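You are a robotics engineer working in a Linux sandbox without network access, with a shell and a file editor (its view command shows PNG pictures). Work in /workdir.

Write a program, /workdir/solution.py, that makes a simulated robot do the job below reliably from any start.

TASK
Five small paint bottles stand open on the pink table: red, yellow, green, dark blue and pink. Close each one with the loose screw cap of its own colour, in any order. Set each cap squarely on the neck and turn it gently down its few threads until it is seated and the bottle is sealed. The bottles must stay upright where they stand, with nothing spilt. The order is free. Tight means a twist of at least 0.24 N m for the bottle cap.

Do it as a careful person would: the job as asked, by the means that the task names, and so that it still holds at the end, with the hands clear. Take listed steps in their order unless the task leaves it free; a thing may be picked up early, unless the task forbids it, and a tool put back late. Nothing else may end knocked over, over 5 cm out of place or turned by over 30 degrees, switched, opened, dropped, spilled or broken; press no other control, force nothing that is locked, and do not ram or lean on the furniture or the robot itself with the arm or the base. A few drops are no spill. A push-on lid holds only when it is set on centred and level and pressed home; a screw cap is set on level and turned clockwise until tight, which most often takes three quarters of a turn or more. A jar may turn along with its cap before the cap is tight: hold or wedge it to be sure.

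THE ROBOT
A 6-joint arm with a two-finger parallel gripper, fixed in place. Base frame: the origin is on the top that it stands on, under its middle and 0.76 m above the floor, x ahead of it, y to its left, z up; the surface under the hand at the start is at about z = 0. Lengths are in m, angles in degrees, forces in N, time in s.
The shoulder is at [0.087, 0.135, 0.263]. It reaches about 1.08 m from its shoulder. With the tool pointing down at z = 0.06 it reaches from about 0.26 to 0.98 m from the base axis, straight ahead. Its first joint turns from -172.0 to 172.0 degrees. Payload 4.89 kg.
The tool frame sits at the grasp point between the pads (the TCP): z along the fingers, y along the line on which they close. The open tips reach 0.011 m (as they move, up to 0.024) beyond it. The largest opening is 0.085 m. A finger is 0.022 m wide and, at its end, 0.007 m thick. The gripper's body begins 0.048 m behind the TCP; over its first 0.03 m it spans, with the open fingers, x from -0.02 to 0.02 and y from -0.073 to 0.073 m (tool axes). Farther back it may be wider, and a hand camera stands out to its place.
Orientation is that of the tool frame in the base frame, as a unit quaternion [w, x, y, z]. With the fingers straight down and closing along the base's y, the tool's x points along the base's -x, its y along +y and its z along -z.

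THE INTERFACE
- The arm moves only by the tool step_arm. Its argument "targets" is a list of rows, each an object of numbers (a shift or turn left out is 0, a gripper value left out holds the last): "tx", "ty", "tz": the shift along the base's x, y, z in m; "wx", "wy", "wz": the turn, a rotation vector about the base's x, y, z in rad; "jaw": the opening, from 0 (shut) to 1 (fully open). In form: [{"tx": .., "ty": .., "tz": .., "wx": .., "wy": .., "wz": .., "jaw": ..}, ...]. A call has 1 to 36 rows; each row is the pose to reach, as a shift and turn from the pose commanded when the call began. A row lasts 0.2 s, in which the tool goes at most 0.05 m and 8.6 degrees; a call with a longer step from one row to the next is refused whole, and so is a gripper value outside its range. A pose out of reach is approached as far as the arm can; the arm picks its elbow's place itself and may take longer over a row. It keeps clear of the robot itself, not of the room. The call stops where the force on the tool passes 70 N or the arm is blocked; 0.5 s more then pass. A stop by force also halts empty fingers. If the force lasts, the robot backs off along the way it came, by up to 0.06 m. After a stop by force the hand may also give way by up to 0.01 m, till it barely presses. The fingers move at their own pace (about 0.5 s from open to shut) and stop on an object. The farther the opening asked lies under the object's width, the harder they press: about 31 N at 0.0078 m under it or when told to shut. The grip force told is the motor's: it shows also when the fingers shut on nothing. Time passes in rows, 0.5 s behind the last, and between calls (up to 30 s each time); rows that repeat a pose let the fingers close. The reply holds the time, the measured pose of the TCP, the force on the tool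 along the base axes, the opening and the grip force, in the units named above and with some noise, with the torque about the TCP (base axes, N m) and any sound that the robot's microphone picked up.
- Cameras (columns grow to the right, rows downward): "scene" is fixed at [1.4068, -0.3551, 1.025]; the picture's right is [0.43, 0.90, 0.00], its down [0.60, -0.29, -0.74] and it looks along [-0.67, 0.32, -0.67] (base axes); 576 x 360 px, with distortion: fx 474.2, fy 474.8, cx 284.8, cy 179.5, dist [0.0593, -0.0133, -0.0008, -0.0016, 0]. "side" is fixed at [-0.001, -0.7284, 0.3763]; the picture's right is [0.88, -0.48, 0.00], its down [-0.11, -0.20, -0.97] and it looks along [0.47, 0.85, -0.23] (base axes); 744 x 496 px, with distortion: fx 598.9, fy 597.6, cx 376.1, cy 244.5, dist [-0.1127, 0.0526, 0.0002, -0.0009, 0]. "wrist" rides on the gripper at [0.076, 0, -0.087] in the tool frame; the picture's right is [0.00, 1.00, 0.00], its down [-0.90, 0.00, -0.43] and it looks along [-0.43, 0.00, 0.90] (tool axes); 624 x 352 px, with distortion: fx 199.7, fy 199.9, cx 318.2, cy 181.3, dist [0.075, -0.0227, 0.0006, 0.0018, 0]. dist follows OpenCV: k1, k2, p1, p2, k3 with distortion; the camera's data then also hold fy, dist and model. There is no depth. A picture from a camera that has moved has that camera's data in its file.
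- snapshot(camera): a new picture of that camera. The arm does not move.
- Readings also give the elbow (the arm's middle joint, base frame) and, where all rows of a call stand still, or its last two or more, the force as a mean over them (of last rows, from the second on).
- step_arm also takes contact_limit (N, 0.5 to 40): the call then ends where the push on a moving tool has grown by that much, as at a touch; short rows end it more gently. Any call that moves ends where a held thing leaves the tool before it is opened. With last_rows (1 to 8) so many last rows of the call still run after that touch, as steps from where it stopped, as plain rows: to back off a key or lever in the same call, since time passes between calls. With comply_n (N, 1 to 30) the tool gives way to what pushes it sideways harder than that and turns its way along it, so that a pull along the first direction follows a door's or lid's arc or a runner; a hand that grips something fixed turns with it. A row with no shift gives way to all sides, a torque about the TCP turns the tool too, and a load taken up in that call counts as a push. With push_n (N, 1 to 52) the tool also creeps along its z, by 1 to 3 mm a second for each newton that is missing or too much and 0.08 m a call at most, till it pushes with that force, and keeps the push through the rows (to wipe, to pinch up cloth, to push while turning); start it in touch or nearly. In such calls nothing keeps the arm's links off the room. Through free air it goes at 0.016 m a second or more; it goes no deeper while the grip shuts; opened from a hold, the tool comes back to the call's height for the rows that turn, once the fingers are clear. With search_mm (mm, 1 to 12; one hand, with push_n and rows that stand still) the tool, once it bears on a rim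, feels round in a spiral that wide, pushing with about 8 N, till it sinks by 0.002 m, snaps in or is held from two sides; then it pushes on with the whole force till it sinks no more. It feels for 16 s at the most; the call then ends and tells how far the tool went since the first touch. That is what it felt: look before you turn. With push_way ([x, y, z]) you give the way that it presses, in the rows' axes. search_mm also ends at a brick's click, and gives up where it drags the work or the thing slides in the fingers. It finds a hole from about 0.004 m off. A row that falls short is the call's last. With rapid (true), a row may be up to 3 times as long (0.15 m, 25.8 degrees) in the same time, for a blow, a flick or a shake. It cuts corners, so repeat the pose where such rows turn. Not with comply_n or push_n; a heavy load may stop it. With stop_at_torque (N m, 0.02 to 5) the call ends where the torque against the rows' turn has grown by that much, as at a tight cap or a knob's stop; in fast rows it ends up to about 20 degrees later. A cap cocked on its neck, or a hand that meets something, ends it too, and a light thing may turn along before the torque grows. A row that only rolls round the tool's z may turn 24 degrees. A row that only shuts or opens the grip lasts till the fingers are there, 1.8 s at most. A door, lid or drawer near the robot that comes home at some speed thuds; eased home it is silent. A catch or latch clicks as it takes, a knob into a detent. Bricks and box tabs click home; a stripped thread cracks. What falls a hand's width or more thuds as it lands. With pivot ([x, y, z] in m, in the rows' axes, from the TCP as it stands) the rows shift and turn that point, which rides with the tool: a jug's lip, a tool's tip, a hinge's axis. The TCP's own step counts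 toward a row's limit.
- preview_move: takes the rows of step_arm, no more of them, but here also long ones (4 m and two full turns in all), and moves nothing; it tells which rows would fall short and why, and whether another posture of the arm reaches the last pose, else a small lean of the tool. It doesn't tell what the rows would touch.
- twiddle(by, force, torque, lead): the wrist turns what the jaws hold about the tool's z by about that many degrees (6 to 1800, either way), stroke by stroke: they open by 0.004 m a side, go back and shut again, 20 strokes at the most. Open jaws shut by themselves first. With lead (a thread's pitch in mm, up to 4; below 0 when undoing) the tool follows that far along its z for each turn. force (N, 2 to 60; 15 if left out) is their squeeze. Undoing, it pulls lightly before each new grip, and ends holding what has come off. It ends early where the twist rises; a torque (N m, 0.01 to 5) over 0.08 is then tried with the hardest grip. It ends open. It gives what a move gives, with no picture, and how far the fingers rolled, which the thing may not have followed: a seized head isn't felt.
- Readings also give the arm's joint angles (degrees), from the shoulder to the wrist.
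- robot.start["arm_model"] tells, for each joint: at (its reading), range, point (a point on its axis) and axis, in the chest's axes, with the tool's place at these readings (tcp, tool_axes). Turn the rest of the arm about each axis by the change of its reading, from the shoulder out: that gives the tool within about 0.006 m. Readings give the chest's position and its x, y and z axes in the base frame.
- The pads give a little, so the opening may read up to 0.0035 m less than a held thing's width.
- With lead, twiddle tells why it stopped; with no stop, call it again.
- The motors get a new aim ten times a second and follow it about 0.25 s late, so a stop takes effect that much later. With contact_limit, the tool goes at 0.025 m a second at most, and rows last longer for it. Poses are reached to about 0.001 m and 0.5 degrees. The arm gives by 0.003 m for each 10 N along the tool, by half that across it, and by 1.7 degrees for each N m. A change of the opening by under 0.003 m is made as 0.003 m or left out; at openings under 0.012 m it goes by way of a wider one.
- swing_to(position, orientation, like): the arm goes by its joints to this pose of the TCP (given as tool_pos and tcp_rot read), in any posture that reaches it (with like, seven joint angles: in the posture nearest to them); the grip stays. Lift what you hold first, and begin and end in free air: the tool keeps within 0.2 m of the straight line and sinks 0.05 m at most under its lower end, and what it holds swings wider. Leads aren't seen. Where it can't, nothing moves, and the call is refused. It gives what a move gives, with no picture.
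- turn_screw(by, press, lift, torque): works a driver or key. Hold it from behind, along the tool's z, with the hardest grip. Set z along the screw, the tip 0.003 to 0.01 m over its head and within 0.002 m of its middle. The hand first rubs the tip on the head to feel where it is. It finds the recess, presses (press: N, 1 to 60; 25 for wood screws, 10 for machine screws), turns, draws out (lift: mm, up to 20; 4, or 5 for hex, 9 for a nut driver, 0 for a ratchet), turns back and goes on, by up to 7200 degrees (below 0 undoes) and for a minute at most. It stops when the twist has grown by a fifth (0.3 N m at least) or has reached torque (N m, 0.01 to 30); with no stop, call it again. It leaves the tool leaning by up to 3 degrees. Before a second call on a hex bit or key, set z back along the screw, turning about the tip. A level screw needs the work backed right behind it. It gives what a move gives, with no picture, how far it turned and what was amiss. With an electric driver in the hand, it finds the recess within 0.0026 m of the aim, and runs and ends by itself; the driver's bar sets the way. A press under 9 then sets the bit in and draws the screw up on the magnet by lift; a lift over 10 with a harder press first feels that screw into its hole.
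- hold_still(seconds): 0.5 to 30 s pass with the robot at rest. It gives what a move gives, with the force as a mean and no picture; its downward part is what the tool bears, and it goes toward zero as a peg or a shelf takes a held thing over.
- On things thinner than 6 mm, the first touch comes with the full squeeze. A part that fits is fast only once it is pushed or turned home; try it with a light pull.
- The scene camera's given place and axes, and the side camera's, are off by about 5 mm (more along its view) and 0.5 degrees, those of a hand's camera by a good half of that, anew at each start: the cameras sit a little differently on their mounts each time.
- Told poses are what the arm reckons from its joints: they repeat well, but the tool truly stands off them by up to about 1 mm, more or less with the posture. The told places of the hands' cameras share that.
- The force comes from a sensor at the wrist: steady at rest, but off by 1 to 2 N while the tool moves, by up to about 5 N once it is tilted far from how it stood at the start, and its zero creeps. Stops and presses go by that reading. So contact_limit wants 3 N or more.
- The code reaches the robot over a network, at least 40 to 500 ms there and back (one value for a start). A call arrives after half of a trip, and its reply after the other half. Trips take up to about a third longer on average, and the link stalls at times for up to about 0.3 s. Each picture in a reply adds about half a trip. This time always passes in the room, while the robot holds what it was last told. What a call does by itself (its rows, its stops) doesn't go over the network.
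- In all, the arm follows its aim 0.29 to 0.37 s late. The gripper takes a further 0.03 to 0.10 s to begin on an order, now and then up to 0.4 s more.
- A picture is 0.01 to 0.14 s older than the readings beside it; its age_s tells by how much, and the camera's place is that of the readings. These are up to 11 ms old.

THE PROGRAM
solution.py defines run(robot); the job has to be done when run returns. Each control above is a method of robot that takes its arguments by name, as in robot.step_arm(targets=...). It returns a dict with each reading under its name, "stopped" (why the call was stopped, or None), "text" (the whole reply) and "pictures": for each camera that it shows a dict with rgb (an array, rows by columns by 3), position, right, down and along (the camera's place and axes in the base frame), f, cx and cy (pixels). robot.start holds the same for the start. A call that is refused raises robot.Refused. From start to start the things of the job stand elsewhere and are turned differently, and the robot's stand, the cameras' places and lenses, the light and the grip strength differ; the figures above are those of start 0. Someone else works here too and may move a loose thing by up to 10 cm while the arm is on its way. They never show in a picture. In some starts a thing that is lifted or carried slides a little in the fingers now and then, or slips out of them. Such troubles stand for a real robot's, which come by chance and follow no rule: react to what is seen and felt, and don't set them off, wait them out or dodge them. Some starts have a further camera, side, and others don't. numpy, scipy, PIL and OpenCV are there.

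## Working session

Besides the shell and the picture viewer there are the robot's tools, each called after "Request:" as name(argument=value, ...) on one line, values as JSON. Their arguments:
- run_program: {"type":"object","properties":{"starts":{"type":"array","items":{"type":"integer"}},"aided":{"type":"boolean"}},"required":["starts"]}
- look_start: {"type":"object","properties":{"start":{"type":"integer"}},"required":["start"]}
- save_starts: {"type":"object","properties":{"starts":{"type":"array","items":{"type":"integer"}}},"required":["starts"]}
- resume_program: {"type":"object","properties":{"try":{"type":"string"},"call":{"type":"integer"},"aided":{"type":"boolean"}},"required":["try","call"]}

Start 0 reads:
time: 0.0
tool_pos: [0.5901, 0.0296, 0.2855]
tcp_rot: [0.0, 0.0, 1.0, 0.0]
contact_force: [0.0, 0.0, 0.0]
ft_torque: [0.0, 0.0, 0.0]
gripper_width: 0.0852
finger_force: 0.0
joint angles: [-11.4, 7.4, 0.0, 106.2, 113.5, 90.0, -11.4]
elbow: [0.115, -0.004, 0.684]
chest position: [0.0001, 0.0001, 0.2629]
chest axes: [[1.0, 0.0, 0.0], [0.0, 1.0, 0.0], [0.0, 0.0, 1.0]]
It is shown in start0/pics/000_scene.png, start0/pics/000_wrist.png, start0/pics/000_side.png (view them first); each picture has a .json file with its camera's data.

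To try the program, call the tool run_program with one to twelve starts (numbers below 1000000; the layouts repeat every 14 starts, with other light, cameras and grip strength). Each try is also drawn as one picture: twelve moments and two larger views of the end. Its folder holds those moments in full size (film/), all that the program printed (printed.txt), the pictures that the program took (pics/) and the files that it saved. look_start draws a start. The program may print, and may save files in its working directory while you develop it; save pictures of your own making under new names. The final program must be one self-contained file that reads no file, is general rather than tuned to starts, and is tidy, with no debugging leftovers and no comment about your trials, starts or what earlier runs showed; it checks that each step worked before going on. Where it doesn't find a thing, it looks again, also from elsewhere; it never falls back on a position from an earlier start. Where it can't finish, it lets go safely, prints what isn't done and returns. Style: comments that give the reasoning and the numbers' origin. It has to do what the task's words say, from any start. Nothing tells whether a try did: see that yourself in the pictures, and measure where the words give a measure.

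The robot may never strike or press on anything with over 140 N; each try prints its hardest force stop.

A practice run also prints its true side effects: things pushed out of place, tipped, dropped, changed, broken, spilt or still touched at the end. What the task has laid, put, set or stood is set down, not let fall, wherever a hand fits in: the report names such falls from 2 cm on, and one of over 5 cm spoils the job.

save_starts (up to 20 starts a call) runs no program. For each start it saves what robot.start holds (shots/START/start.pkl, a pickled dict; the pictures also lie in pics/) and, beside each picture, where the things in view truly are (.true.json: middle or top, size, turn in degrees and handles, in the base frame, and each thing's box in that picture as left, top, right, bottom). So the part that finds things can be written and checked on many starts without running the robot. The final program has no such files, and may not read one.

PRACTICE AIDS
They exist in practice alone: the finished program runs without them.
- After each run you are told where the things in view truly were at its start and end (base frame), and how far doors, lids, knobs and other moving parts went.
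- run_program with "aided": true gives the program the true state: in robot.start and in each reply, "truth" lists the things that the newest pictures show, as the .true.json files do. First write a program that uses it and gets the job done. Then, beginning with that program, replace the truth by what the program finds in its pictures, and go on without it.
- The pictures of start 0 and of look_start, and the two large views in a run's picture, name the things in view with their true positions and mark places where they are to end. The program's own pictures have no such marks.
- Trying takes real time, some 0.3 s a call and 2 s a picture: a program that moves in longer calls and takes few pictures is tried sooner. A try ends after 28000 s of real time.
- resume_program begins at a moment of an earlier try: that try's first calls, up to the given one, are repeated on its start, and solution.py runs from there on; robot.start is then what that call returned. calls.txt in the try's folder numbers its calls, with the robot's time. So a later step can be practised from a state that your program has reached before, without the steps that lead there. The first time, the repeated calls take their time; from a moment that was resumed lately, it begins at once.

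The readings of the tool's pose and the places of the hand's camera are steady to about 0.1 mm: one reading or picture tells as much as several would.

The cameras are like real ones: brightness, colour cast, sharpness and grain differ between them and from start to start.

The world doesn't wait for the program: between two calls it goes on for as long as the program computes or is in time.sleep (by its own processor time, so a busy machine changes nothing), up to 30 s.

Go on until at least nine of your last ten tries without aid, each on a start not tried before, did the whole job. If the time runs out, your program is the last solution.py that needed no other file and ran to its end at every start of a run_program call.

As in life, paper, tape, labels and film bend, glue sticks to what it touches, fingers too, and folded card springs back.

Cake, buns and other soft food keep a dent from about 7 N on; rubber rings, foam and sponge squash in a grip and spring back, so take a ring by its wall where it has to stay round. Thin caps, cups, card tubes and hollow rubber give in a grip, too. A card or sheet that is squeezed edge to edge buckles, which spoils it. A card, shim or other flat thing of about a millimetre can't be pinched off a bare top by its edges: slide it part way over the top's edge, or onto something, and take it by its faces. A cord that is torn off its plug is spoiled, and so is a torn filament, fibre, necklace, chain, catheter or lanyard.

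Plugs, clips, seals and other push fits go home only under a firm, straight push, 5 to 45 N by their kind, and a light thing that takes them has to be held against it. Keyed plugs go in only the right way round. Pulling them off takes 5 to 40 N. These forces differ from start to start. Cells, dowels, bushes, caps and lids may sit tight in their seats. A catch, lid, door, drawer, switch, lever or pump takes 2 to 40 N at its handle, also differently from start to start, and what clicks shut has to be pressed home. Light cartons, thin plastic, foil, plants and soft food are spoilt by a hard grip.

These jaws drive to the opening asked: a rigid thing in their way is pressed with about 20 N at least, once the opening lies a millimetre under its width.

```bash
cd /workdir; ls -laR . | head -50; cat start0/pics/*.json; nproc; free -g; python3 -c "import cv2, scipy, numpy; print(cv2.__version__, scipy.__version__, numpy.__version__)"; pip list 2>/dev/null
```

```text
.:
total 16
drwxr-xr-x  4 agent agent 4096 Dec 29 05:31 .
drwxr-xr-x 22 root  root  4096 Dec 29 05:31 ..
drwxr-xr-x  2 agent agent 4096 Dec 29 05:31 pics
drwxr-xr-x  3 agent agent 4096 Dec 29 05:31 start0

./pics:
total 8
drwxr-xr-x 2 agent agent 4096 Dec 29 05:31 .
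drwxr-xr-x 4 agent agent 4096 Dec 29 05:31 ..

./start0:
total 12
drwxr-xr-x 3 agent agent 4096 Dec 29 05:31 .
drwxr-xr-x 4 agent agent 4096 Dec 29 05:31 ..
drwxr-xr-x 2 agent agent 4096 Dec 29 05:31 pics

./start0/pics:
total 1160
drwxr-xr-x 2 agent agent   4096 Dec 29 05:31 .
drwxr-xr-x 3 agent agent   4096 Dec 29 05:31 ..
-rw-r--r-- 1 agent agent    276 Jan  1  1970 000_scene.json
-rw-r--r-- 1 agent agent 331276 Jan  1  1970 000_scene.png
-rw-r--r-- 1 agent agent    278 Jan  1  1970 000_side.json
-rw-r--r-- 1 agent agent 513546 Jan  1  1970 000_side.png
-rw-r--r-- 1 agent agent    274 Jan  1  1970 000_wrist.json
-rw-r--r-- 1 agent agent 318398 Jan  1  1970 000_wrist.png
{"position": [1.4068, -0.3551, 1.025], "right": [0.4296, 0.903, 0.0], "down": [0.6038, -0.2873, -0.7436], "along": [-0.6714, 0.3195, -0.6687], "f": 474.2, "cx": 284.8, "cy": 179.5, "fy": 474.8, "dist": [0.0593, -0.0133, -0.0008, -0.0016, 0], "model": "radial", "age_s": 0.032}{"position": [-0.001, -0.7284, 0.3763], "right": [0.8763, -0.4817, 0.0], "down": [-0.1116, -0.2031, -0.9728], "along": [0.4686, 0.8525, -0.2317], "f": 598.9, "cx": 376.1, "cy": 244.5, "fy": 597.6, "dist": [-0.1127, 0.0526, 0.0002, -0.0009, 0], "model": "radial", "age_s": 0.087}{"position": [0.5145, 0.0304, 0.3722], "right": [-0.0002, 1.0, -0.0006], "down": [0.9029, 0.0005, 0.4297], "along": [0.4297, -0.0004, -0.9029], "f": 199.7, "cx": 318.2, "cy": 181.3, "fy": 199.9, "dist": [0.075, -0.0227, 0.0006, 0.0018, 0], "model": "radial", "age_s": 0.039}2
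               total        used        free      shared  buff/cache   available
Mem:               3           0           3           0           0           3
Swap:              0           0           0
4.12.0 1.16.1 2.3.5
```

View /workdir/start0/pics/000_scene.png

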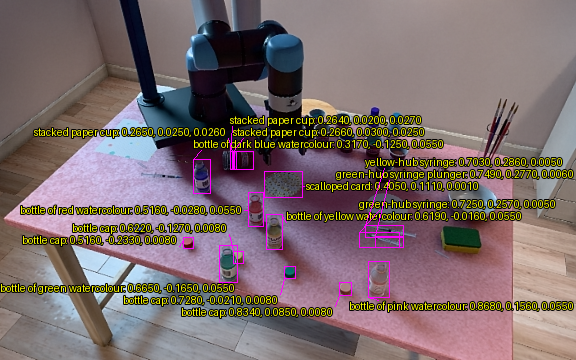

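View /workdir/start0/pics/000_wrist.png

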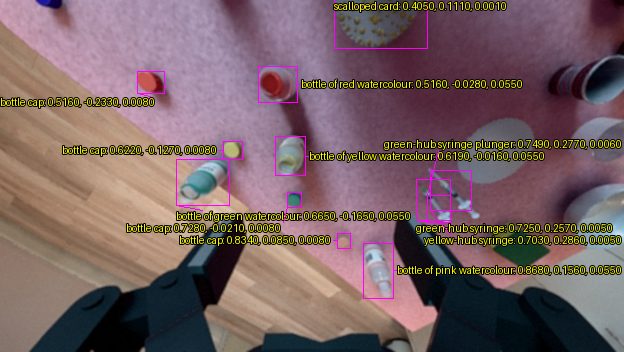

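View /workdir/start0/pics/000_side.png

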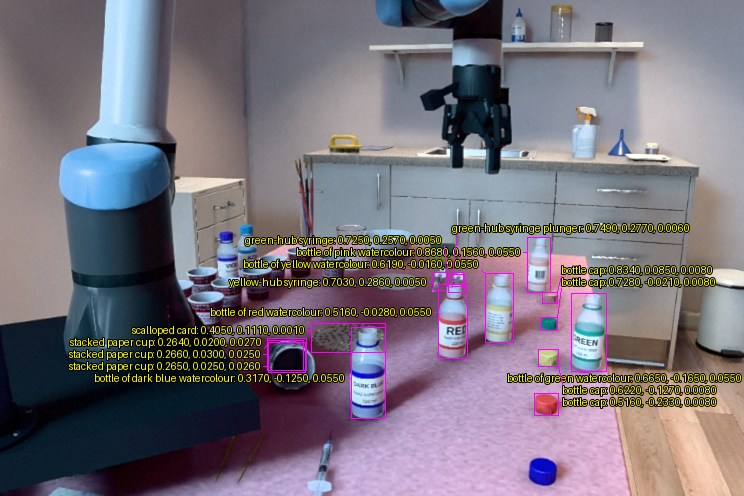

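Request:
save_starts(starts=[0,1,2,3,4,5,6,7,8,9,10,11,12,13])

```text
shots/0: start.pkl, pics/000_scene.true.json, pics/000_wrist.true.json, pics/000_side.true.json
shots/1: start.pkl, pics/000_scene.true.json, pics/000_wrist.true.json, pics/000_side.true.json
shots/2: start.pkl, pics/000_scene.true.json, pics/000_wrist.true.json, pics/000_side.true.json
shots/3: start.pkl, pics/000_scene.true.json, pics/000_wrist.true.json, pics/000_side.true.json
shots/4: start.pkl, pics/000_scene.true.json, pics/000_wrist.true.json, pics/000_side.true.json
shots/5: start.pkl, pics/000_scene.true.json, pics/000_wrist.true.json, pics/000_side.true.json
shots/6: start.pkl, pics/000_scene.true.json, pics/000_wrist.true.json, pics/000_side.true.json
shots/7: start.pkl, pics/000_scene.true.json, pics/000_wrist.true.json, pics/000_side.true.json
shots/8: start.pkl, pics/000_scene.true.json, pics/000_wrist.true.json, pics/000_side.true.json
shots/9: start.pkl, pics/000_scene.true.json, pics/000_wrist.true.json, pics/000_side.true.json
shots/10: start.pkl, pics/000_scene.true.json, pics/000_wrist.true.json, pics/000_side.true.json
shots/11: start.pkl, pics/000_scene.true.json, pics/000_wrist.true.json, pics/000_side.true.json
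shots/12: start.pkl, pics/000_scene.true.json, pics/000_wrist.true.json, pics/000_side.true.json
shots/13: start.pkl, pics/000_scene.true.json, pics/000_wrist.true.json, pics/000_side.true.json
```

```bash
cd /workdir; ls -R shots/1; python3 -c "
import pickle
d=pickle.load(open('shots/1/start.pkl','rb'))
for k,v in d.items():
    if k=='pictures':
        for c,p in v.items(): print(c,{a:(b if a!='rgb' else b.shape) for a,b in p.items()})
    else: print(k,v)
"; cat shots/0/pics/000_scene.true.json
```

```text
shots/1:
pics
start.pkl

shots/1/pics:
000_scene.json
000_scene.png
000_scene.true.json
000_side.json
000_side.png
000_side.true.json
000_wrist.json
000_wrist.png
000_wrist.true.json
stopped None
text time: 0.0
tool_pos: [0.5566, 0.0058, 0.3373]
tcp_rot: [0.0, -0.001, 1.0, 0.0]
contact_force: [0.0, 0.0, 0.0]
ft_torque: [0.0, 0.0, 0.0]
gripper_width: 0.0852
finger_force: 0.0
joint angles: [-15.0, 0.2, 0.0, 105.9, 106.1, 90.0, -15.0]
elbow: [0.063, 0.0059, 0.6879]
chest position: [-0.0001, -0.0001, 0.2629]
chest axes: [[1.0, 0.0, 0.0], [0.0, 1.0, 0.0], [0.0, 0.0, 1.0]]
time 0.0
tool_pos [0.5566, 0.0058, 0.3373]
tcp_rot [0.0, -0.001, 1.0, 0.0]
contact_force [0.0, 0.0, 0.0]
ft_torque [0.0, 0.0, 0.0]
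gripper_width 0.0852
finger_force 0.0
joint angles [-15.0, 0.2, 0.0, 105.9, 106.1, 90.0, -15.0]
elbow [0.063, 0.0059, 0.6879]
chest position [-0.0001, -0.0001, 0.2629]
chest axes [[1.0, 0.0, 0.0], [0.0, 1.0, 0.0], [0.0, 0.0, 1.0]]
scene {'position': array([0.6042, 0.6637, 0.9057]), 'right': array([-0.9953,  0.0968,  0.    ]), 'down': array([ 0.0701,  0.7212, -0.6892]), 'along': array([-0.0667, -0.686 , -0.7246]), 'f': 469.8, 'cx': 284.8, 'cy': 179.5, 'fy': 470.5, 'dist': array([ 0.0593, -0.0133, -0.0008, -0.0016,  0.    ]), 'model': 'radial', 'age_s': 0.088, 'rgb': (360, 576, 3)}
wrist {'position': array([0.4813, 0.0055, 0.4238]), 'right': array([ 0.   ,  1.   , -0.001]), 'down': array([9.021e-01, 4.000e-04, 4.316e-01]), 'along': array([ 0.4316, -0.001 , -0.9021]), 'f': 199.7, 'cx': 318.2, 'cy': 181.3, 'fy': 199.9, 'dist': array([ 0.075 , -0.0227,  0.0006,  0.0018,  0.    ]), 'model': 'radial', 'age_s': 0.091, 'rgb': (352, 624, 3)}
side {'position': array([-0.2958, -0.574 ,  0.5683]), 'right': array([ 0.586 , -0.8103,  0.    ]), 'down': array([-0.3749, -0.2711, -0.8865]), 'along': array([ 0.7184,  0.5195, -0.4626]), 'f': 598.9, 'cx': 376.1, 'cy': 244.5, 'fy': 597.6, 'dist': array([-0.1127,  0.0526,  0.0002, -0.0009,  0.    ]), 'model': 'radial', 'age_s': 0.084, 'rgb': (496, 744, 3)}
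arm_model {'at': [-14.99, 0.21, 0.0, 105.88, 106.11, 90.01, -15.04], 'range': [[-170.0, 170.0], [-95.0, 112.0], [0.0, 0.0], [2.0, 164.0], [-66.0, 273.0], [-170.0, 170.0], [-175.0, 175.0]], 'point': [[0.06, 0.0, 0.0], [0.0957, 0.1333, 0.0], [0.0957, 0.1333, 0.0], [0.0633, 0.0064, 0.425], [0.4271, -0.091, 0.3164], [0.46, 0.0316, 0.3164], [0.5566, 0.0058, 0.2164]], 'axis': [[0.0, 0.0, 1.0], [0.2586, 0.966, 0.0], [0.0, 0.0, 0.0], [0.2586, 0.966, 0.0], [-0.2586, -0.966, 0.0], [-0.966, 0.2586, -0.0003], [0.0002, -0.0002, -1.0]], 'slides': [False, False, False, False, False, False, False], 'tcp': [0.5566, 0.0057, 0.0744], 'tool_axes': [[-1.0, -0.001, -0.0002], [-0.001, 1.0, -0.0002], [0.0002, -0.0002, -1.0]]}
{"time_s": 0.0, "things": [{"name": "bottle of green watercolour", "centre": [0.665, -0.165, 0.055], "size": [0.042, 0.042, 0.11], "yaw": -72.0, "tilt": 0, "foot_top_z": [0.0, 0.11], "box": [219, 245, 237, 282]}, {"name": "bottle of red watercolour", "centre": [0.516, -0.028, 0.055], "size": [0.042, 0.042, 0.11], "yaw": -11.0, "tilt": 0, "foot_top_z": [0.0, 0.11], "box": [248, 192, 263, 226]}, {"name": "bottle of yellow watercolour", "centre": [0.619, -0.016, 0.055], "size": [0.042, 0.042, 0.11], "yaw": 68.0, "tilt": 0, "foot_top_z": [0.0, 0.11], "box": [266, 214, 282, 249]}, {"name": "bottle of dark blue watercolour", "centre": [0.317, -0.125, 0.055], "size": [0.042, 0.042, 0.11], "yaw": -22.0, "tilt": 0, "foot_top_z": [0.0, 0.11], "box": [193, 159, 210, 193]}, {"name": "bottle of pink watercolour", "centre": [0.868, 0.156, 0.055], "size": [0.042, 0.042, 0.11], "yaw": -159.0, "tilt": 0, "foot_top_z": [0.0, 0.11], "box": [368, 261, 389, 297]}, {"name": "bottle cap", "centre": [0.728, -0.021, 0.008], "size": [0.028, 0.028, 0.016], "yaw": 45.0, "tilt": 0, "foot_top_z": [0.0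, 0.016], "box": [284, 266, 295, 278]}, {"name": "bottle cap", "centre": [0.622, -0.127, 0.008], "size": [0.028, 0.028, 0.016], "yaw": 45.0, "tilt": 0, "foot_top_z": [0.0, 0.016], "box": [233, 251, 243, 263]}, {"name": "scalloped card", "centre": [0.405, 0.111, 0.001], "size": [0.123, 0.122, 0.003], "yaw": 20.0, "tilt": 0, "foot_top_z": [0.0, 0.003], "box": [264, 171, 302, 197]}, {"name": "bottle cap", "centre": [0.834, 0.085, 0.008], "size": [0.028, 0.028, 0.016], "yaw": 45.0, "tilt": 0, "foot_top_z": [0.0, 0.016], "box": [339, 282, 351, 295]}, {"name": "bottle cap", "centre": [0.516, -0.233, 0.008], "size": [0.028, 0.028, 0.016], "yaw": 45.0, "tilt": 0, "foot_top_z": [0.0, 0.016], "box": [183, 237, 193, 248]}, {"name": "green-hub syringe", "centre": [0.725, 0.257, 0.005], "size": [0.024, 0.013, 0.112], "yaw": -49.0, "tilt": 91, "foot_top_z": [-0.002, 0.013], "box": [359, 232, 399, 247]}, {"name": "green-hub syringe plunger", "centre": [0.749, 0.277, 0.006], "handles": [[0.776, 0.301, 0.007]], "moves": "slides", "axis": [0.75, 0.66, 0.02], "now": -0.0, "shut_open": [0.0, 0.053], "box": [375, 236, 403, 247]}, {"name": "yellow-hub syringe", "centre": [0.703, 0.286, 0.005], "size": [0.024, 0.013, 0.112], "yaw": -42.0, "tilt": 91, "foot_top_z": [-0.002, 0.013], "box": [365, 225, 403, 237]}, {"name": "stacked paper cup", "centre": [0.266, 0.03, 0.025], "size": [0.061, 0.061, 0.058], "yaw": 169.0, "tilt": 81, "foot_top_z": [-0.009, 0.06], "box": [233, 151, 253, 169]}, {"name": "stacked paper cup", "centre": [0.265, 0.025, 0.026], "size": [0.061, 0.061, 0.058], "yaw": -159.0, "tilt": 81, "foot_top_z": [-0.015, 0.068], "box": [232, 151, 236, 169]}, {"name": "stacked paper cup", "centre": [0.264, 0.02, 0.027], "size": [0.061, 0.061, 0.058], "yaw": -5.0, "tilt": 81, "foot_top_z":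 [-0.019, 0.072], "box": [230, 151, 234, 169]}]}
```

```bash
cd /workdir; cat > /tmp/m.py <<'E'
import pickle, json, numpy as np, cv2
for s in range(14):
    d=pickle.load(open(f'shots/{s}/start.pkl','rb'))
    print('==',s,d['tool_pos'],d['tcp_rot'],{c:(np.round(p['position'],2).tolist(),p['rgb'].shape,p['f']) for c,p in d['pictures'].items()})
    T={}
    for c in d['pictures']:
        for t in json.load(open(f'shots/{s}/pics/000_{c}.true.json'))['things']:
            if 'centre' in t: T[(t['name'],tuple(t['centre']))]=t
    for k in sorted(T):
        if 'bottle' in k[0]: print('   ',k,T[k].get('size'),T[k].get('yaw'),T[k].get('tilt'))
    print('   other:',[ (k[0],k[1]) for k in T if 'bottle' not in k[0]])
for cam in ['scene','wrist','side']:
    ims=[]
    for s in range(14):
        d=pickle.load(open(f'shots/{s}/start.pkl','rb'))
        im=d['pictures'][cam]['rgb'][:,:,::-1].copy()
        cv2.putText(im,str(s),(5,20),0,0.7,(0,255,255),2)
        ims.append(im)
    ims+= [np.zeros_like(ims[0])]*2
    for k in range(2):
        sub=ims[k*8:k*8+8]
        cv2.imwrite(f'/tmp/{cam}{k}.png',np.vstack([np.hstack(sub[i*2:i*2+2]) for i in range(4)]))
E
python3 /tmp/m.py
```

```text
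== 0 [0.5901, 0.0296, 0.2855] [0.0, 0.0, 1.0, 0.0] {'scene': ([1.41, -0.36, 1.02], (360, 576, 3), 474.2), 'wrist': ([0.51, 0.03, 0.37], (352, 624, 3), 199.7), 'side': ([-0.0, -0.73, 0.38], (496, 744, 3), 598.9)}
    ('bottle cap', (0.516, -0.233, 0.008)) [0.028, 0.028, 0.016] 45.0 0
    ('bottle cap', (0.622, -0.127, 0.008)) [0.028, 0.028, 0.016] 45.0 0
    ('bottle cap', (0.728, -0.021, 0.008)) [0.028, 0.028, 0.016] 45.0 0
    ('bottle cap', (0.834, 0.085, 0.008)) [0.028, 0.028, 0.016] 45.0 0
    ('bottle of dark blue watercolour', (0.317, -0.125, 0.055)) [0.042, 0.042, 0.11] -22.0 0
    ('bottle of green watercolour', (0.665, -0.165, 0.055)) [0.042, 0.042, 0.11] -72.0 0
    ('bottle of pink watercolour', (0.868, 0.156, 0.055)) [0.042, 0.042, 0.11] -159.0 0
    ('bottle of red watercolour', (0.516, -0.028, 0.055)) [0.042, 0.042, 0.11] -11.0 0
    ('bottle of yellow watercolour', (0.619, -0.016, 0.055)) [0.042, 0.042, 0.11] 68.0 0
   other: [('scalloped card', (0.405, 0.111, 0.001)), ('green-hub syringe', (0.725, 0.257, 0.005)), ('green-hub syringe plunger', (0.749, 0.277, 0.006)), ('yellow-hub syringe', (0.703, 0.286, 0.005)), ('stacked paper cup', (0.266, 0.03, 0.025)), ('stacked paper cup', (0.265, 0.025, 0.026)), ('stacked paper cup', (0.264, 0.02, 0.027))]
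== 1 [0.5566, 0.0058, 0.3373] [0.0, -0.001, 1.0, 0.0] {'scene': ([0.6, 0.66, 0.91], (360, 576, 3), 469.8), 'wrist': ([0.48, 0.01, 0.42], (352, 624, 3), 199.7), 'side': ([-0.3, -0.57, 0.57], (496, 744, 3), 598.9)}
    ('bottle cap', (0.481, -0.269, 0.008)) [0.028, 0.028, 0.016] 45.0 0
    ('bottle cap', (0.587, -0.163, 0.008)) [0.028, 0.028, 0.016] 45.0 0
    ('bottle cap', (0.693, -0.057, 0.008)) [0.028, 0.028, 0.016] 45.0 0
    ('bottle cap', (0.799, 0.049, 0.008)) [0.028, 0.028, 0.016] 45.0 0
    ('bottle of dark blue watercolour', (0.246, -0.355, 0.055)) [0.042, 0.042, 0.11] 153.0 0
    ('bottle of green watercolour', (0.479, 0.008, 0.055)) [0.042, 0.042, 0.11] 85.0 0
    ('bottle of pink watercolour', (0.933, 0.18, 0.055)) [0.042, 0.042, 0.11] -160.0 0
    ('bottle of red watercolour', (0.325, -0.199, 0.055)) [0.042, 0.042, 0.11] -90.0 0
    ('bottle of yellow watercolour', (0.492, -0.089, 0.055)) [0.042, 0.042, 0.11] -126.0 0
   other: [('scalloped card', (0.37, 0.075, 0.001)), ('needle guard', (0.641, 0.221, 0.005)), ('green-hub syringe', (0.69, 0.221, 0.005)), ('green-hub syringe plunger', (0.714, 0.242, 0.006)), ('yellow-hub syringe', (0.668, 0.25, 0.005))]
== 2 [0.5605, -0.2903, 0.2699] [0.0, 0.0, 1.0, 0.0] {'scene': ([1.12, 0.74, 0.87], (360, 576, 3), 474.2), 'wrist': ([0.49, -0.29, 0.36], (352, 624, 3), 199.7), 'side': ([0.97, -0.7, 0.39], (496, 744, 3), 598.9)}
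    ('bottle cap', (0.445, -0.375, 0.008)) [0.028, 0.028, 0.016] 45.0 0
    ('bottle cap', (0.552, -0.269, 0.008)) [0.028, 0.028, 0.016] 45.0 0
    ('bottle cap', (0.658, -0.163, 0.008)) [0.028, 0.028, 0.016] 45.0 0
    ('bottle cap', (0.764, -0.057, 0.008)) [0.028, 0.028, 0.016] 45.0 0
    ('bottle of dark blue watercolour', (0.548, -0.155, 0.055)) [0.042, 0.042, 0.11] 158.0 0
    ('bottle of green watercolour', (0.644, 0.193, 0.055)) [0.042, 0.042, 0.11] 102.0 0
    ('bottle of pink watercolour', (0.747, 0.007, 0.055)) [0.042, 0.042, 0.11] -161.0 0
    ('bottle of red watercolour', (0.472, -0.197, 0.055)) [0.042, 0.042, 0.11] -179.0 0
    ('bottle of yellow watercolour', (0.598, -0.304, 0.055)) [0.042, 0.042, 0.11] 113.0 0
   other: [('blue-hub syringe', (0.262, -0.235, 0.005)), ('blue-hub syringe plunger', (0.23, -0.288, 0.007)), ('innermost cup of the lying stack', (0.296, -0.037, 0.03)), ('stacked paper cup', (0.297, -0.032, 0.029)), ('stacked paper cup', (0.298, -0.027, 0.028))]
== 3 [0.3254, -0.5585, 0.2953] [0.0, 0.0, 1.0, 0.0] {'scene': ([1.08, 0.23, 0.68], (360, 576, 3), 356.4), 'wrist': ([0.25, -0.56, 0.38], (352, 624, 3), 199.7), 'side': ([0.73, -1.38, 0.53], (496, 744, 3), 598.9)}
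    ('bottle cap', (0.375, -0.375, 0.008)) [0.028, 0.028, 0.016] 45.0 0
    ('bottle cap', (0.481, -0.269, 0.008)) [0.028, 0.028, 0.016] 45.0 0
    ('bottle of dark blue watercolour', (0.211, -0.472, 0.055)) [0.042, 0.042, 0.11] 117.0 0
    ('bottle of green watercolour', (0.606, -0.234, 0.055)) [0.042, 0.042, 0.11] 158.0 0
    ('bottle of pink watercolour', (0.666, 0.105, 0.055)) [0.042, 0.042, 0.11] 17.0 0
    ('bottle of red watercolour', (0.467, -0.127, 0.055)) [0.042, 0.042, 0.11] -57.0 0
    ('bottle of yellow watercolour', (0.534, -0.074, 0.055)) [0.042, 0.042, 0.11] 142.0 0
   other: [('blue-hub syringe plunger', (0.159, -0.288, 0.007)), ('blue-hub syringe', (0.191, -0.235, 0.005)), ('needle guard', (0.094, -0.307, 0.003))]
== 4 [0.5286, -0.274, 0.3485] [0.001, -0.001, 1.0, 0.0] {'scene': ([0.66, 0.42, 0.94], (360, 576, 3), 402.1), 'wrist': ([0.45, -0.27, 0.43], (352, 624, 3), 199.7), 'side': ([1.13, 0.3, 0.58], (496, 744, 3), 497.0)}
    ('bottle cap', (0.41, -0.41, 0.008)) [0.028, 0.028, 0.016] 45.0 0
    ('bottle cap', (0.516, -0.304, 0.008)) [0.028, 0.028, 0.016] 45.0 0
    ('bottle cap', (0.622, -0.198, 0.008)) [0.028, 0.028, 0.016] 45.0 0
    ('bottle cap', (0.728, -0.092, 0.008)) [0.028, 0.028, 0.016] 45.0 0
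    ('bottle of dark blue watercolour', (0.132, -0.457, 0.055)) [0.042, 0.042, 0.11] -30.0 0
    ('bottle of green watercolour', (0.551, -0.22, 0.055)) [0.042, 0.042, 0.11] 84.0 0
    ('bottle of pink watercolour', (0.641, 0.083, 0.055)) [0.042, 0.042, 0.11] -103.0 0
    ('bottle of red watercolour', (0.352, -0.14, 0.055)) [0.042, 0.042, 0.11] 85.0 0
    ('bottle of yellow watercolour', (0.529, -0.083, 0.055)) [0.042, 0.042, 0.11] -13.0 0
   other: []
== 5 [0.495, -0.3589, 0.2895] [0.0, 0.0, 1.0, 0.0] {'scene': ([0.51, 0.51, 0.95], (360, 576, 3), 474.2), 'wrist': ([0.42, -0.36, 0.38], (352, 624, 3), 199.7), 'side': ([-0.16, -0.66, 0.54], (496, 744, 3), 598.9)}
    ('bottle cap', (0.375, -0.375, 0.008)) [0.028, 0.028, 0.016] 45.0 0
    ('bottle cap', (0.481, -0.269, 0.008)) [0.028, 0.028, 0.016] 45.0 0
    ('bottle cap', (0.587, -0.163, 0.008)) [0.028, 0.028, 0.016] 45.0 0
    ('bottle of dark blue watercolour', (0.335, -0.092, 0.055)) [0.042, 0.042, 0.11] 149.0 0
    ('bottle of green watercolour', (0.486, -0.038, 0.055)) [0.042, 0.042, 0.11] 168.0 0
    ('bottle of pink watercolour', (0.881, 0.116, 0.055)) [0.042, 0.042, 0.11] 159.0 0
    ('bottle of red watercolour', (0.269, -0.28, 0.055)) [0.042, 0.042, 0.11] -164.0 0
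    ('bottle of yellow watercolour', (0.598, -0.051, 0.055)) [0.042, 0.042, 0.11] -21.0 0
   other: [('blue-hub syringe', (0.191, -0.235, 0.005)), ('blue-hub syringe plunger', (0.159, -0.288, 0.007))]
== 6 [0.4287, 0.1213, 0.3507] [0.0, 0.0, 1.0, 0.0] {'scene': ([0.03, -0.8, 0.77], (360, 576, 3), 442.5), 'wrist': ([0.35, 0.12, 0.44], (352, 624, 3), 199.7), 'side': ([0.56, -1.03, 0.35], (496, 744, 3), 516.4)}
    ('bottle of dark blue watercolour', (0.148, -0.354, 0.055)) [0.042, 0.042, 0.11] -73.0 0
    ('bottle of green watercolour', (0.74, 0.004, 0.055)) [0.042, 0.042, 0.11] 128.0 0
    ('bottle of pink watercolour', (0.583, 0.056, 0.055)) [0.042, 0.042, 0.11] 110.0 0
    ('bottle of red watercolour', (0.462, -0.189, 0.055)) [0.042, 0.042, 0.11] -142.0 0
    ('bottle of yellow watercolour', (0.384, -0.144, 0.055)) [0.042, 0.042, 0.11] -118.0 0
   other: [('scalloped card', (0.37, 0.075, 0.001)), ('stacked paper cup', (0.231, -0.005, 0.025)), ('stacked paper cup', (0.23, -0.01, 0.026)), ('stacked paper cup', (0.229, -0.016, 0.027)), ('stacked paper cup', (0.228, -0.021, 0.027)), ('stacked paper cup', (0.227, -0.027, 0.028)), ('stacked paper cup', (0.226, -0.032, 0.029)), ('innermost cup of the lying stack', (0.225, -0.037, 0.03)), ('spare paper cup', (0.481, 0.375, 0.029)), ('cup of dark blue water', (0.303, 0.348, 0.029)), ('cup of yellow water', (0.23, 0.293, 0.029))]
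== 7 [0.3516, -0.3065, 0.2724] [0.0, 0.0, 1.0, 0.0] {'scene': ([1.19, -0.6, 1.08], (360, 576, 3), 474.2), 'wrist': ([0.28, -0.31, 0.36], (352, 624, 3), 199.7), 'side': ([0.75, -0.96, 0.44], (496, 744, 3), 497.3)}
    ('bottle cap', (0.375, -0.375, 0.008)) [0.028, 0.028, 0.016] 45.0 0
    ('bottle cap', (0.481, -0.269, 0.008)) [0.028, 0.028, 0.016] 45.0 0
    ('bottle cap', (0.587, -0.163, 0.008)) [0.028, 0.028, 0.016] 45.0 0
    ('bottle of dark blue watercolour', (0.197, -0.425, 0.055)) [0.042, 0.042, 0.11] -71.0 0
    ('bottle of green watercolour', (0.602, 0.161, 0.055)) [0.042, 0.042, 0.11] 39.0 0
    ('bottle of pink watercolour', (0.646, -0.101, 0.055)) [0.042, 0.042, 0.11] -178.0 0
    ('bottle of red watercolour', (0.484, 0.009, 0.055)) [0.042, 0.042, 0.11] 91.0 0
    ('bottle of yellow watercolour', (0.654, 0.053, 0.055)) [0.042, 0.042, 0.11] -7.0 0
   other: [('blue-hub syringe', (0.191, -0.235, 0.005)), ('blue-hub syringe plunger', (0.159, -0.288, 0.007)), ('cocktail stick', (0.121, -0.192, 0.001)), ('innermost cup of the lying stack', (0.225, -0.037, 0.03)), ('cocktail stick', (0.096, -0.177, 0.001)), ('stacked paper cup', (0.226, -0.032, 0.029)), ('stacked paper cup', (0.227, -0.027, 0.028)), ('stacked paper cup', (0.228, -0.021, 0.027))]
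== 8 [0.5079, -0.0577, 0.3361] [0.0, 0.0, 1.0, 0.0] {'scene': ([0.13, 0.53, 0.96], (360, 576, 3), 474.2), 'wrist': ([0.43, -0.06, 0.42], (352, 624, 3), 199.7), 'side': ([0.17, -1.29, 0.64], (496, 744, 3), 598.9)}
    ('bottle cap', (0.481, -0.269, 0.008)) [0.028, 0.028, 0.016] 45.0 0
    ('bottle cap', (0.587, -0.163, 0.008)) [0.028, 0.028, 0.016] 45.0 0
    ('bottle cap', (0.693, -0.057, 0.008)) [0.028, 0.028, 0.016] 45.0 0
    ('bottle of dark blue watercolour', (0.269, -0.431, 0.055)) [0.042, 0.042, 0.11] -147.0 0
    ('bottle of green watercolour', (0.545, -0.218, 0.055)) [0.042, 0.042, 0.11] 104.0 0
    ('bottle of pink watercolour', (0.864, 0.291, 0.055)) [0.042, 0.042, 0.11] 58.0 0
    ('bottle of red watercolour', (0.482, -0.055, 0.055)) [0.042, 0.042, 0.11] -103.0 0
    ('bottle of yellow watercolour', (0.39, -0.112, 0.055)) [0.042, 0.042, 0.11] -177.0 0
   other: [('scalloped card', (0.37, 0.075, 0.001)), ('innermost cup of the lying stack', (0.225, -0.037, 0.03)), ('stacked paper cup', (0.226, -0.032, 0.029)), ('stacked paper cup', (0.227, -0.027, 0.028)), ('stacked paper cup', (0.228, -0.021, 0.027)), ('stacked paper cup', (0.229, -0.016, 0.027)), ('stacked paper cup', (0.23, -0.01, 0.026)), ('stacked paper cup', (0.231, -0.005, 0.025))]
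== 9 [0.3706, -0.433, 0.3265] [0.0, 0.0, 1.0, -0.001] {'scene': ([0.58, -0.86, 0.81], (360, 576, 3), 422.9), 'wrist': ([0.29, -0.43, 0.41], (352, 624, 3), 199.7), 'side': ([-0.33, -0.72, 0.49], (496, 744, 3), 596.9)}
    ('bottle cap', (0.375, -0.375, 0.008)) [0.028, 0.028, 0.016] 45.0 0
    ('bottle cap', (0.481, -0.269, 0.008)) [0.028, 0.028, 0.016] 45.0 0
    ('bottle of dark blue watercolour', (0.211, -0.493, 0.055)) [0.042, 0.042, 0.11] 51.0 0
    ('bottle of green watercolour', (0.754, -0.02, 0.055)) [0.042, 0.042, 0.11] -143.0 0
    ('bottle of pink watercolour', (0.609, 0.063, 0.055)) [0.042, 0.042, 0.11] 109.0 0
    ('bottle of red watercolour', (0.266, -0.361, 0.055)) [0.042, 0.042, 0.11] -121.0 0
    ('bottle of yellow watercolour', (0.463, -0.151, 0.055)) [0.042, 0.042, 0.11] -180.0 0
   other: [('blue-hub syringe plunger', (0.159, -0.288, 0.007)), ('blue-hub syringe', (0.191, -0.235, 0.005)), ('needle guard', (0.094, -0.307, 0.003))]
== 10 [0.4815, -0.1022, 0.2788] [0.0, -0.001, 1.0, 0.0] {'scene': ([0.8, -0.77, 0.76], (360, 576, 3), 432.2), 'wrist': ([0.4, -0.1, 0.37], (352, 624, 3), 199.7), 'side': ([0.93, -1.27, 0.44], (496, 744, 3), 598.9)}
    ('bottle cap', (0.481, -0.269, 0.008)) [0.028, 0.028, 0.016] 45.0 0
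    ('bottle cap', (0.587, -0.163, 0.008)) [0.028, 0.028, 0.016] 45.0 0
    ('bottle cap', (0.693, -0.057, 0.008)) [0.028, 0.028, 0.016] 45.0 0
    ('bottle of dark blue watercolour', (0.305, -0.416, 0.055)) [0.042, 0.042, 0.11] -103.0 0
    ('bottle of green watercolour', (0.544, -0.124, 0.055)) [0.042, 0.042, 0.11] -168.0 0
    ('bottle of pink watercolour', (0.906, 0.134, 0.055)) [0.042, 0.042, 0.11] -39.0 0
    ('bottle of red watercolour', (0.462, -0.18, 0.055)) [0.042, 0.042, 0.11] -4.0 0
    ('bottle of yellow watercolour', (0.348, -0.247, 0.055)) [0.042, 0.042, 0.11] 169.0 0
   other: [('scalloped card', (0.37, 0.075, 0.001)), ('innermost cup of the lying stack', (0.225, -0.037, 0.03)), ('stacked paper cup', (0.226, -0.032, 0.029)), ('stacked paper cup', (0.227, -0.027, 0.028)), ('stacked paper cup', (0.228, -0.021, 0.027)), ('stacked paper cup', (0.229, -0.016, 0.027)), ('stacked paper cup', (0.23, -0.01, 0.026)), ('stacked paper cup', (0.231, -0.005, 0.025))]
== 11 [0.5339, 0.0274, 0.2886] [-0.001, 0.001, 1.0, 0.0] {'scene': ([0.98, -0.67, 0.78], (360, 576, 3), 424.9), 'wrist': ([0.46, 0.03, 0.38], (352, 624, 3), 199.7), 'side': ([-0.24, -0.76, 0.35], (496, 744, 3), 598.9)}
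    ('bottle cap', (0.516, -0.233, 0.008)) [0.028, 0.028, 0.016] 45.0 0
    ('bottle cap', (0.622, -0.127, 0.008)) [0.028, 0.028, 0.016] 45.0 0
    ('bottle cap', (0.728, -0.021, 0.008)) [0.028, 0.028, 0.016] 45.0 0
    ('bottle of dark blue watercolour', (0.31, -0.479, 0.055)) [0.042, 0.042, 0.11] 155.0 0
    ('bottle of green watercolour', (0.78, 0.165, 0.055)) [0.042, 0.042, 0.11] -141.0 0
    ('bottle of pink watercolour', (0.601, 0.139, 0.055)) [0.042, 0.042, 0.11] 6.0 0
    ('bottle of red watercolour', (0.605, -0.234, 0.055)) [0.042, 0.042, 0.11] -89.0 0
    ('bottle of yellow watercolour', (0.786, -0.059, 0.055)) [0.042, 0.042, 0.11] 77.0 0
   other: [('scalloped card', (0.405, 0.111, 0.001)), ('stacked paper cup', (0.266, 0.03, 0.025)), ('stacked paper cup', (0.265, 0.025, 0.026)), ('stacked paper cup', (0.264, 0.02, 0.027)), ('stacked paper cup', (0.263, 0.014, 0.027)), ('stacked paper cup', (0.262, 0.009, 0.028)), ('stacked paper cup', (0.261, 0.003, 0.029)), ('innermost cup of the lying stack', (0.26, -0.002, 0.03))]
== 12 [0.3957, 0.2403, 0.2413] [0.0, 0.0, 1.0, 0.0] {'scene': ([1.24, 0.64, 1.14], (360, 576, 3), 414.4), 'wrist': ([0.32, 0.24, 0.33], (352, 624, 3), 199.7), 'side': ([0.94, 0.88, 0.5], (496, 744, 3), 598.9)}
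    ('bottle cap', (0.311, 0.502, 0.106)) [0.028, 0.028, 0.016] 33.0 0
    ('bottle of dark blue watercolour', (0.287, -0.371, 0.055)) [0.042, 0.042, 0.11] -21.0 0
    ('bottle of green watercolour', (0.524, 0.214, 0.055)) [0.042, 0.042, 0.11] -30.0 0
    ('bottle of pink watercolour', (0.915, 0.294, 0.055)) [0.042, 0.042, 0.11] -10.0 0
    ('bottle of red watercolour', (0.514, -0.121, 0.055)) [0.042, 0.042, 0.11] 125.0 0
    ('bottle of yellow watercolour', (0.443, -0.25, 0.055)) [0.042, 0.042, 0.11] -65.0 0
   other: [('cup of dark blue water', (0.338, 0.383, 0.029)), ('cup of yellow water', (0.265, 0.329, 0.029)), ('scalloped card', (0.405, 0.111, 0.001)), ('cup of red water', (0.209, 0.258, 0.029)), ('spare paper cup', (0.516, 0.41, 0.029)), ('cup of green water', (0.396, 0.453, 0.029)), ('stacked paper cup', (0.266, 0.03, 0.025)), ('cup of turquoise water', (0.239, 0.423, 0.029)), ('stacked paper cup', (0.265, 0.025, 0.026)), ('stacked paper cup', (0.264, 0.02, 0.027))]
== 13 [0.4777, -0.1545, 0.3188] [0.0, 0.0, 1.0, -0.001] {'scene': ([1.02, -1.21, 0.86], (360, 576, 3), 474.2), 'wrist': ([0.4, -0.15, 0.41], (352, 624, 3), 199.7), 'side': ([0.87, 1.09, 0.72], (496, 744, 3), 598.9)}
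    ('bottle cap', (0.445, -0.375, 0.008)) [0.028, 0.028, 0.016] 45.0 0
    ('bottle cap', (0.551, -0.269, 0.008)) [0.028, 0.028, 0.016] 45.0 0
    ('bottle cap', (0.658, -0.163, 0.008)) [0.028, 0.028, 0.016] 45.0 0
    ('bottle of dark blue watercolour', (0.261, -0.47, 0.055)) [0.042, 0.042, 0.11] 123.0 0
    ('bottle of green watercolour', (0.852, 0.182, 0.055)) [0.042, 0.042, 0.11] -7.0 0
    ('bottle of pink watercolour', (0.975, 0.139, 0.055)) [0.042, 0.042, 0.11] 29.0 0
    ('bottle of red watercolour', (0.353, -0.29, 0.055)) [0.042, 0.042, 0.11] 22.0 0
    ('bottle of yellow watercolour', (0.537, -0.106, 0.055)) [0.042, 0.042, 0.11] 21.0 0
   other: [('innermost cup of the lying stack', (0.296, -0.037, 0.03)), ('stacked paper cup', (0.297, -0.032, 0.029)), ('stacked paper cup', (0.298, -0.027, 0.028)), ('stacked paper cup', (0.299, -0.021, 0.027)), ('stacked paper cup', (0.3, -0.016, 0.027)), ('stacked paper cup', (0.301, -0.01, 0.026)), ('stacked paper cup', (0.302, -0.005, 0.025)), ('scalloped card', (0.44, 0.075, 0.001))]
```

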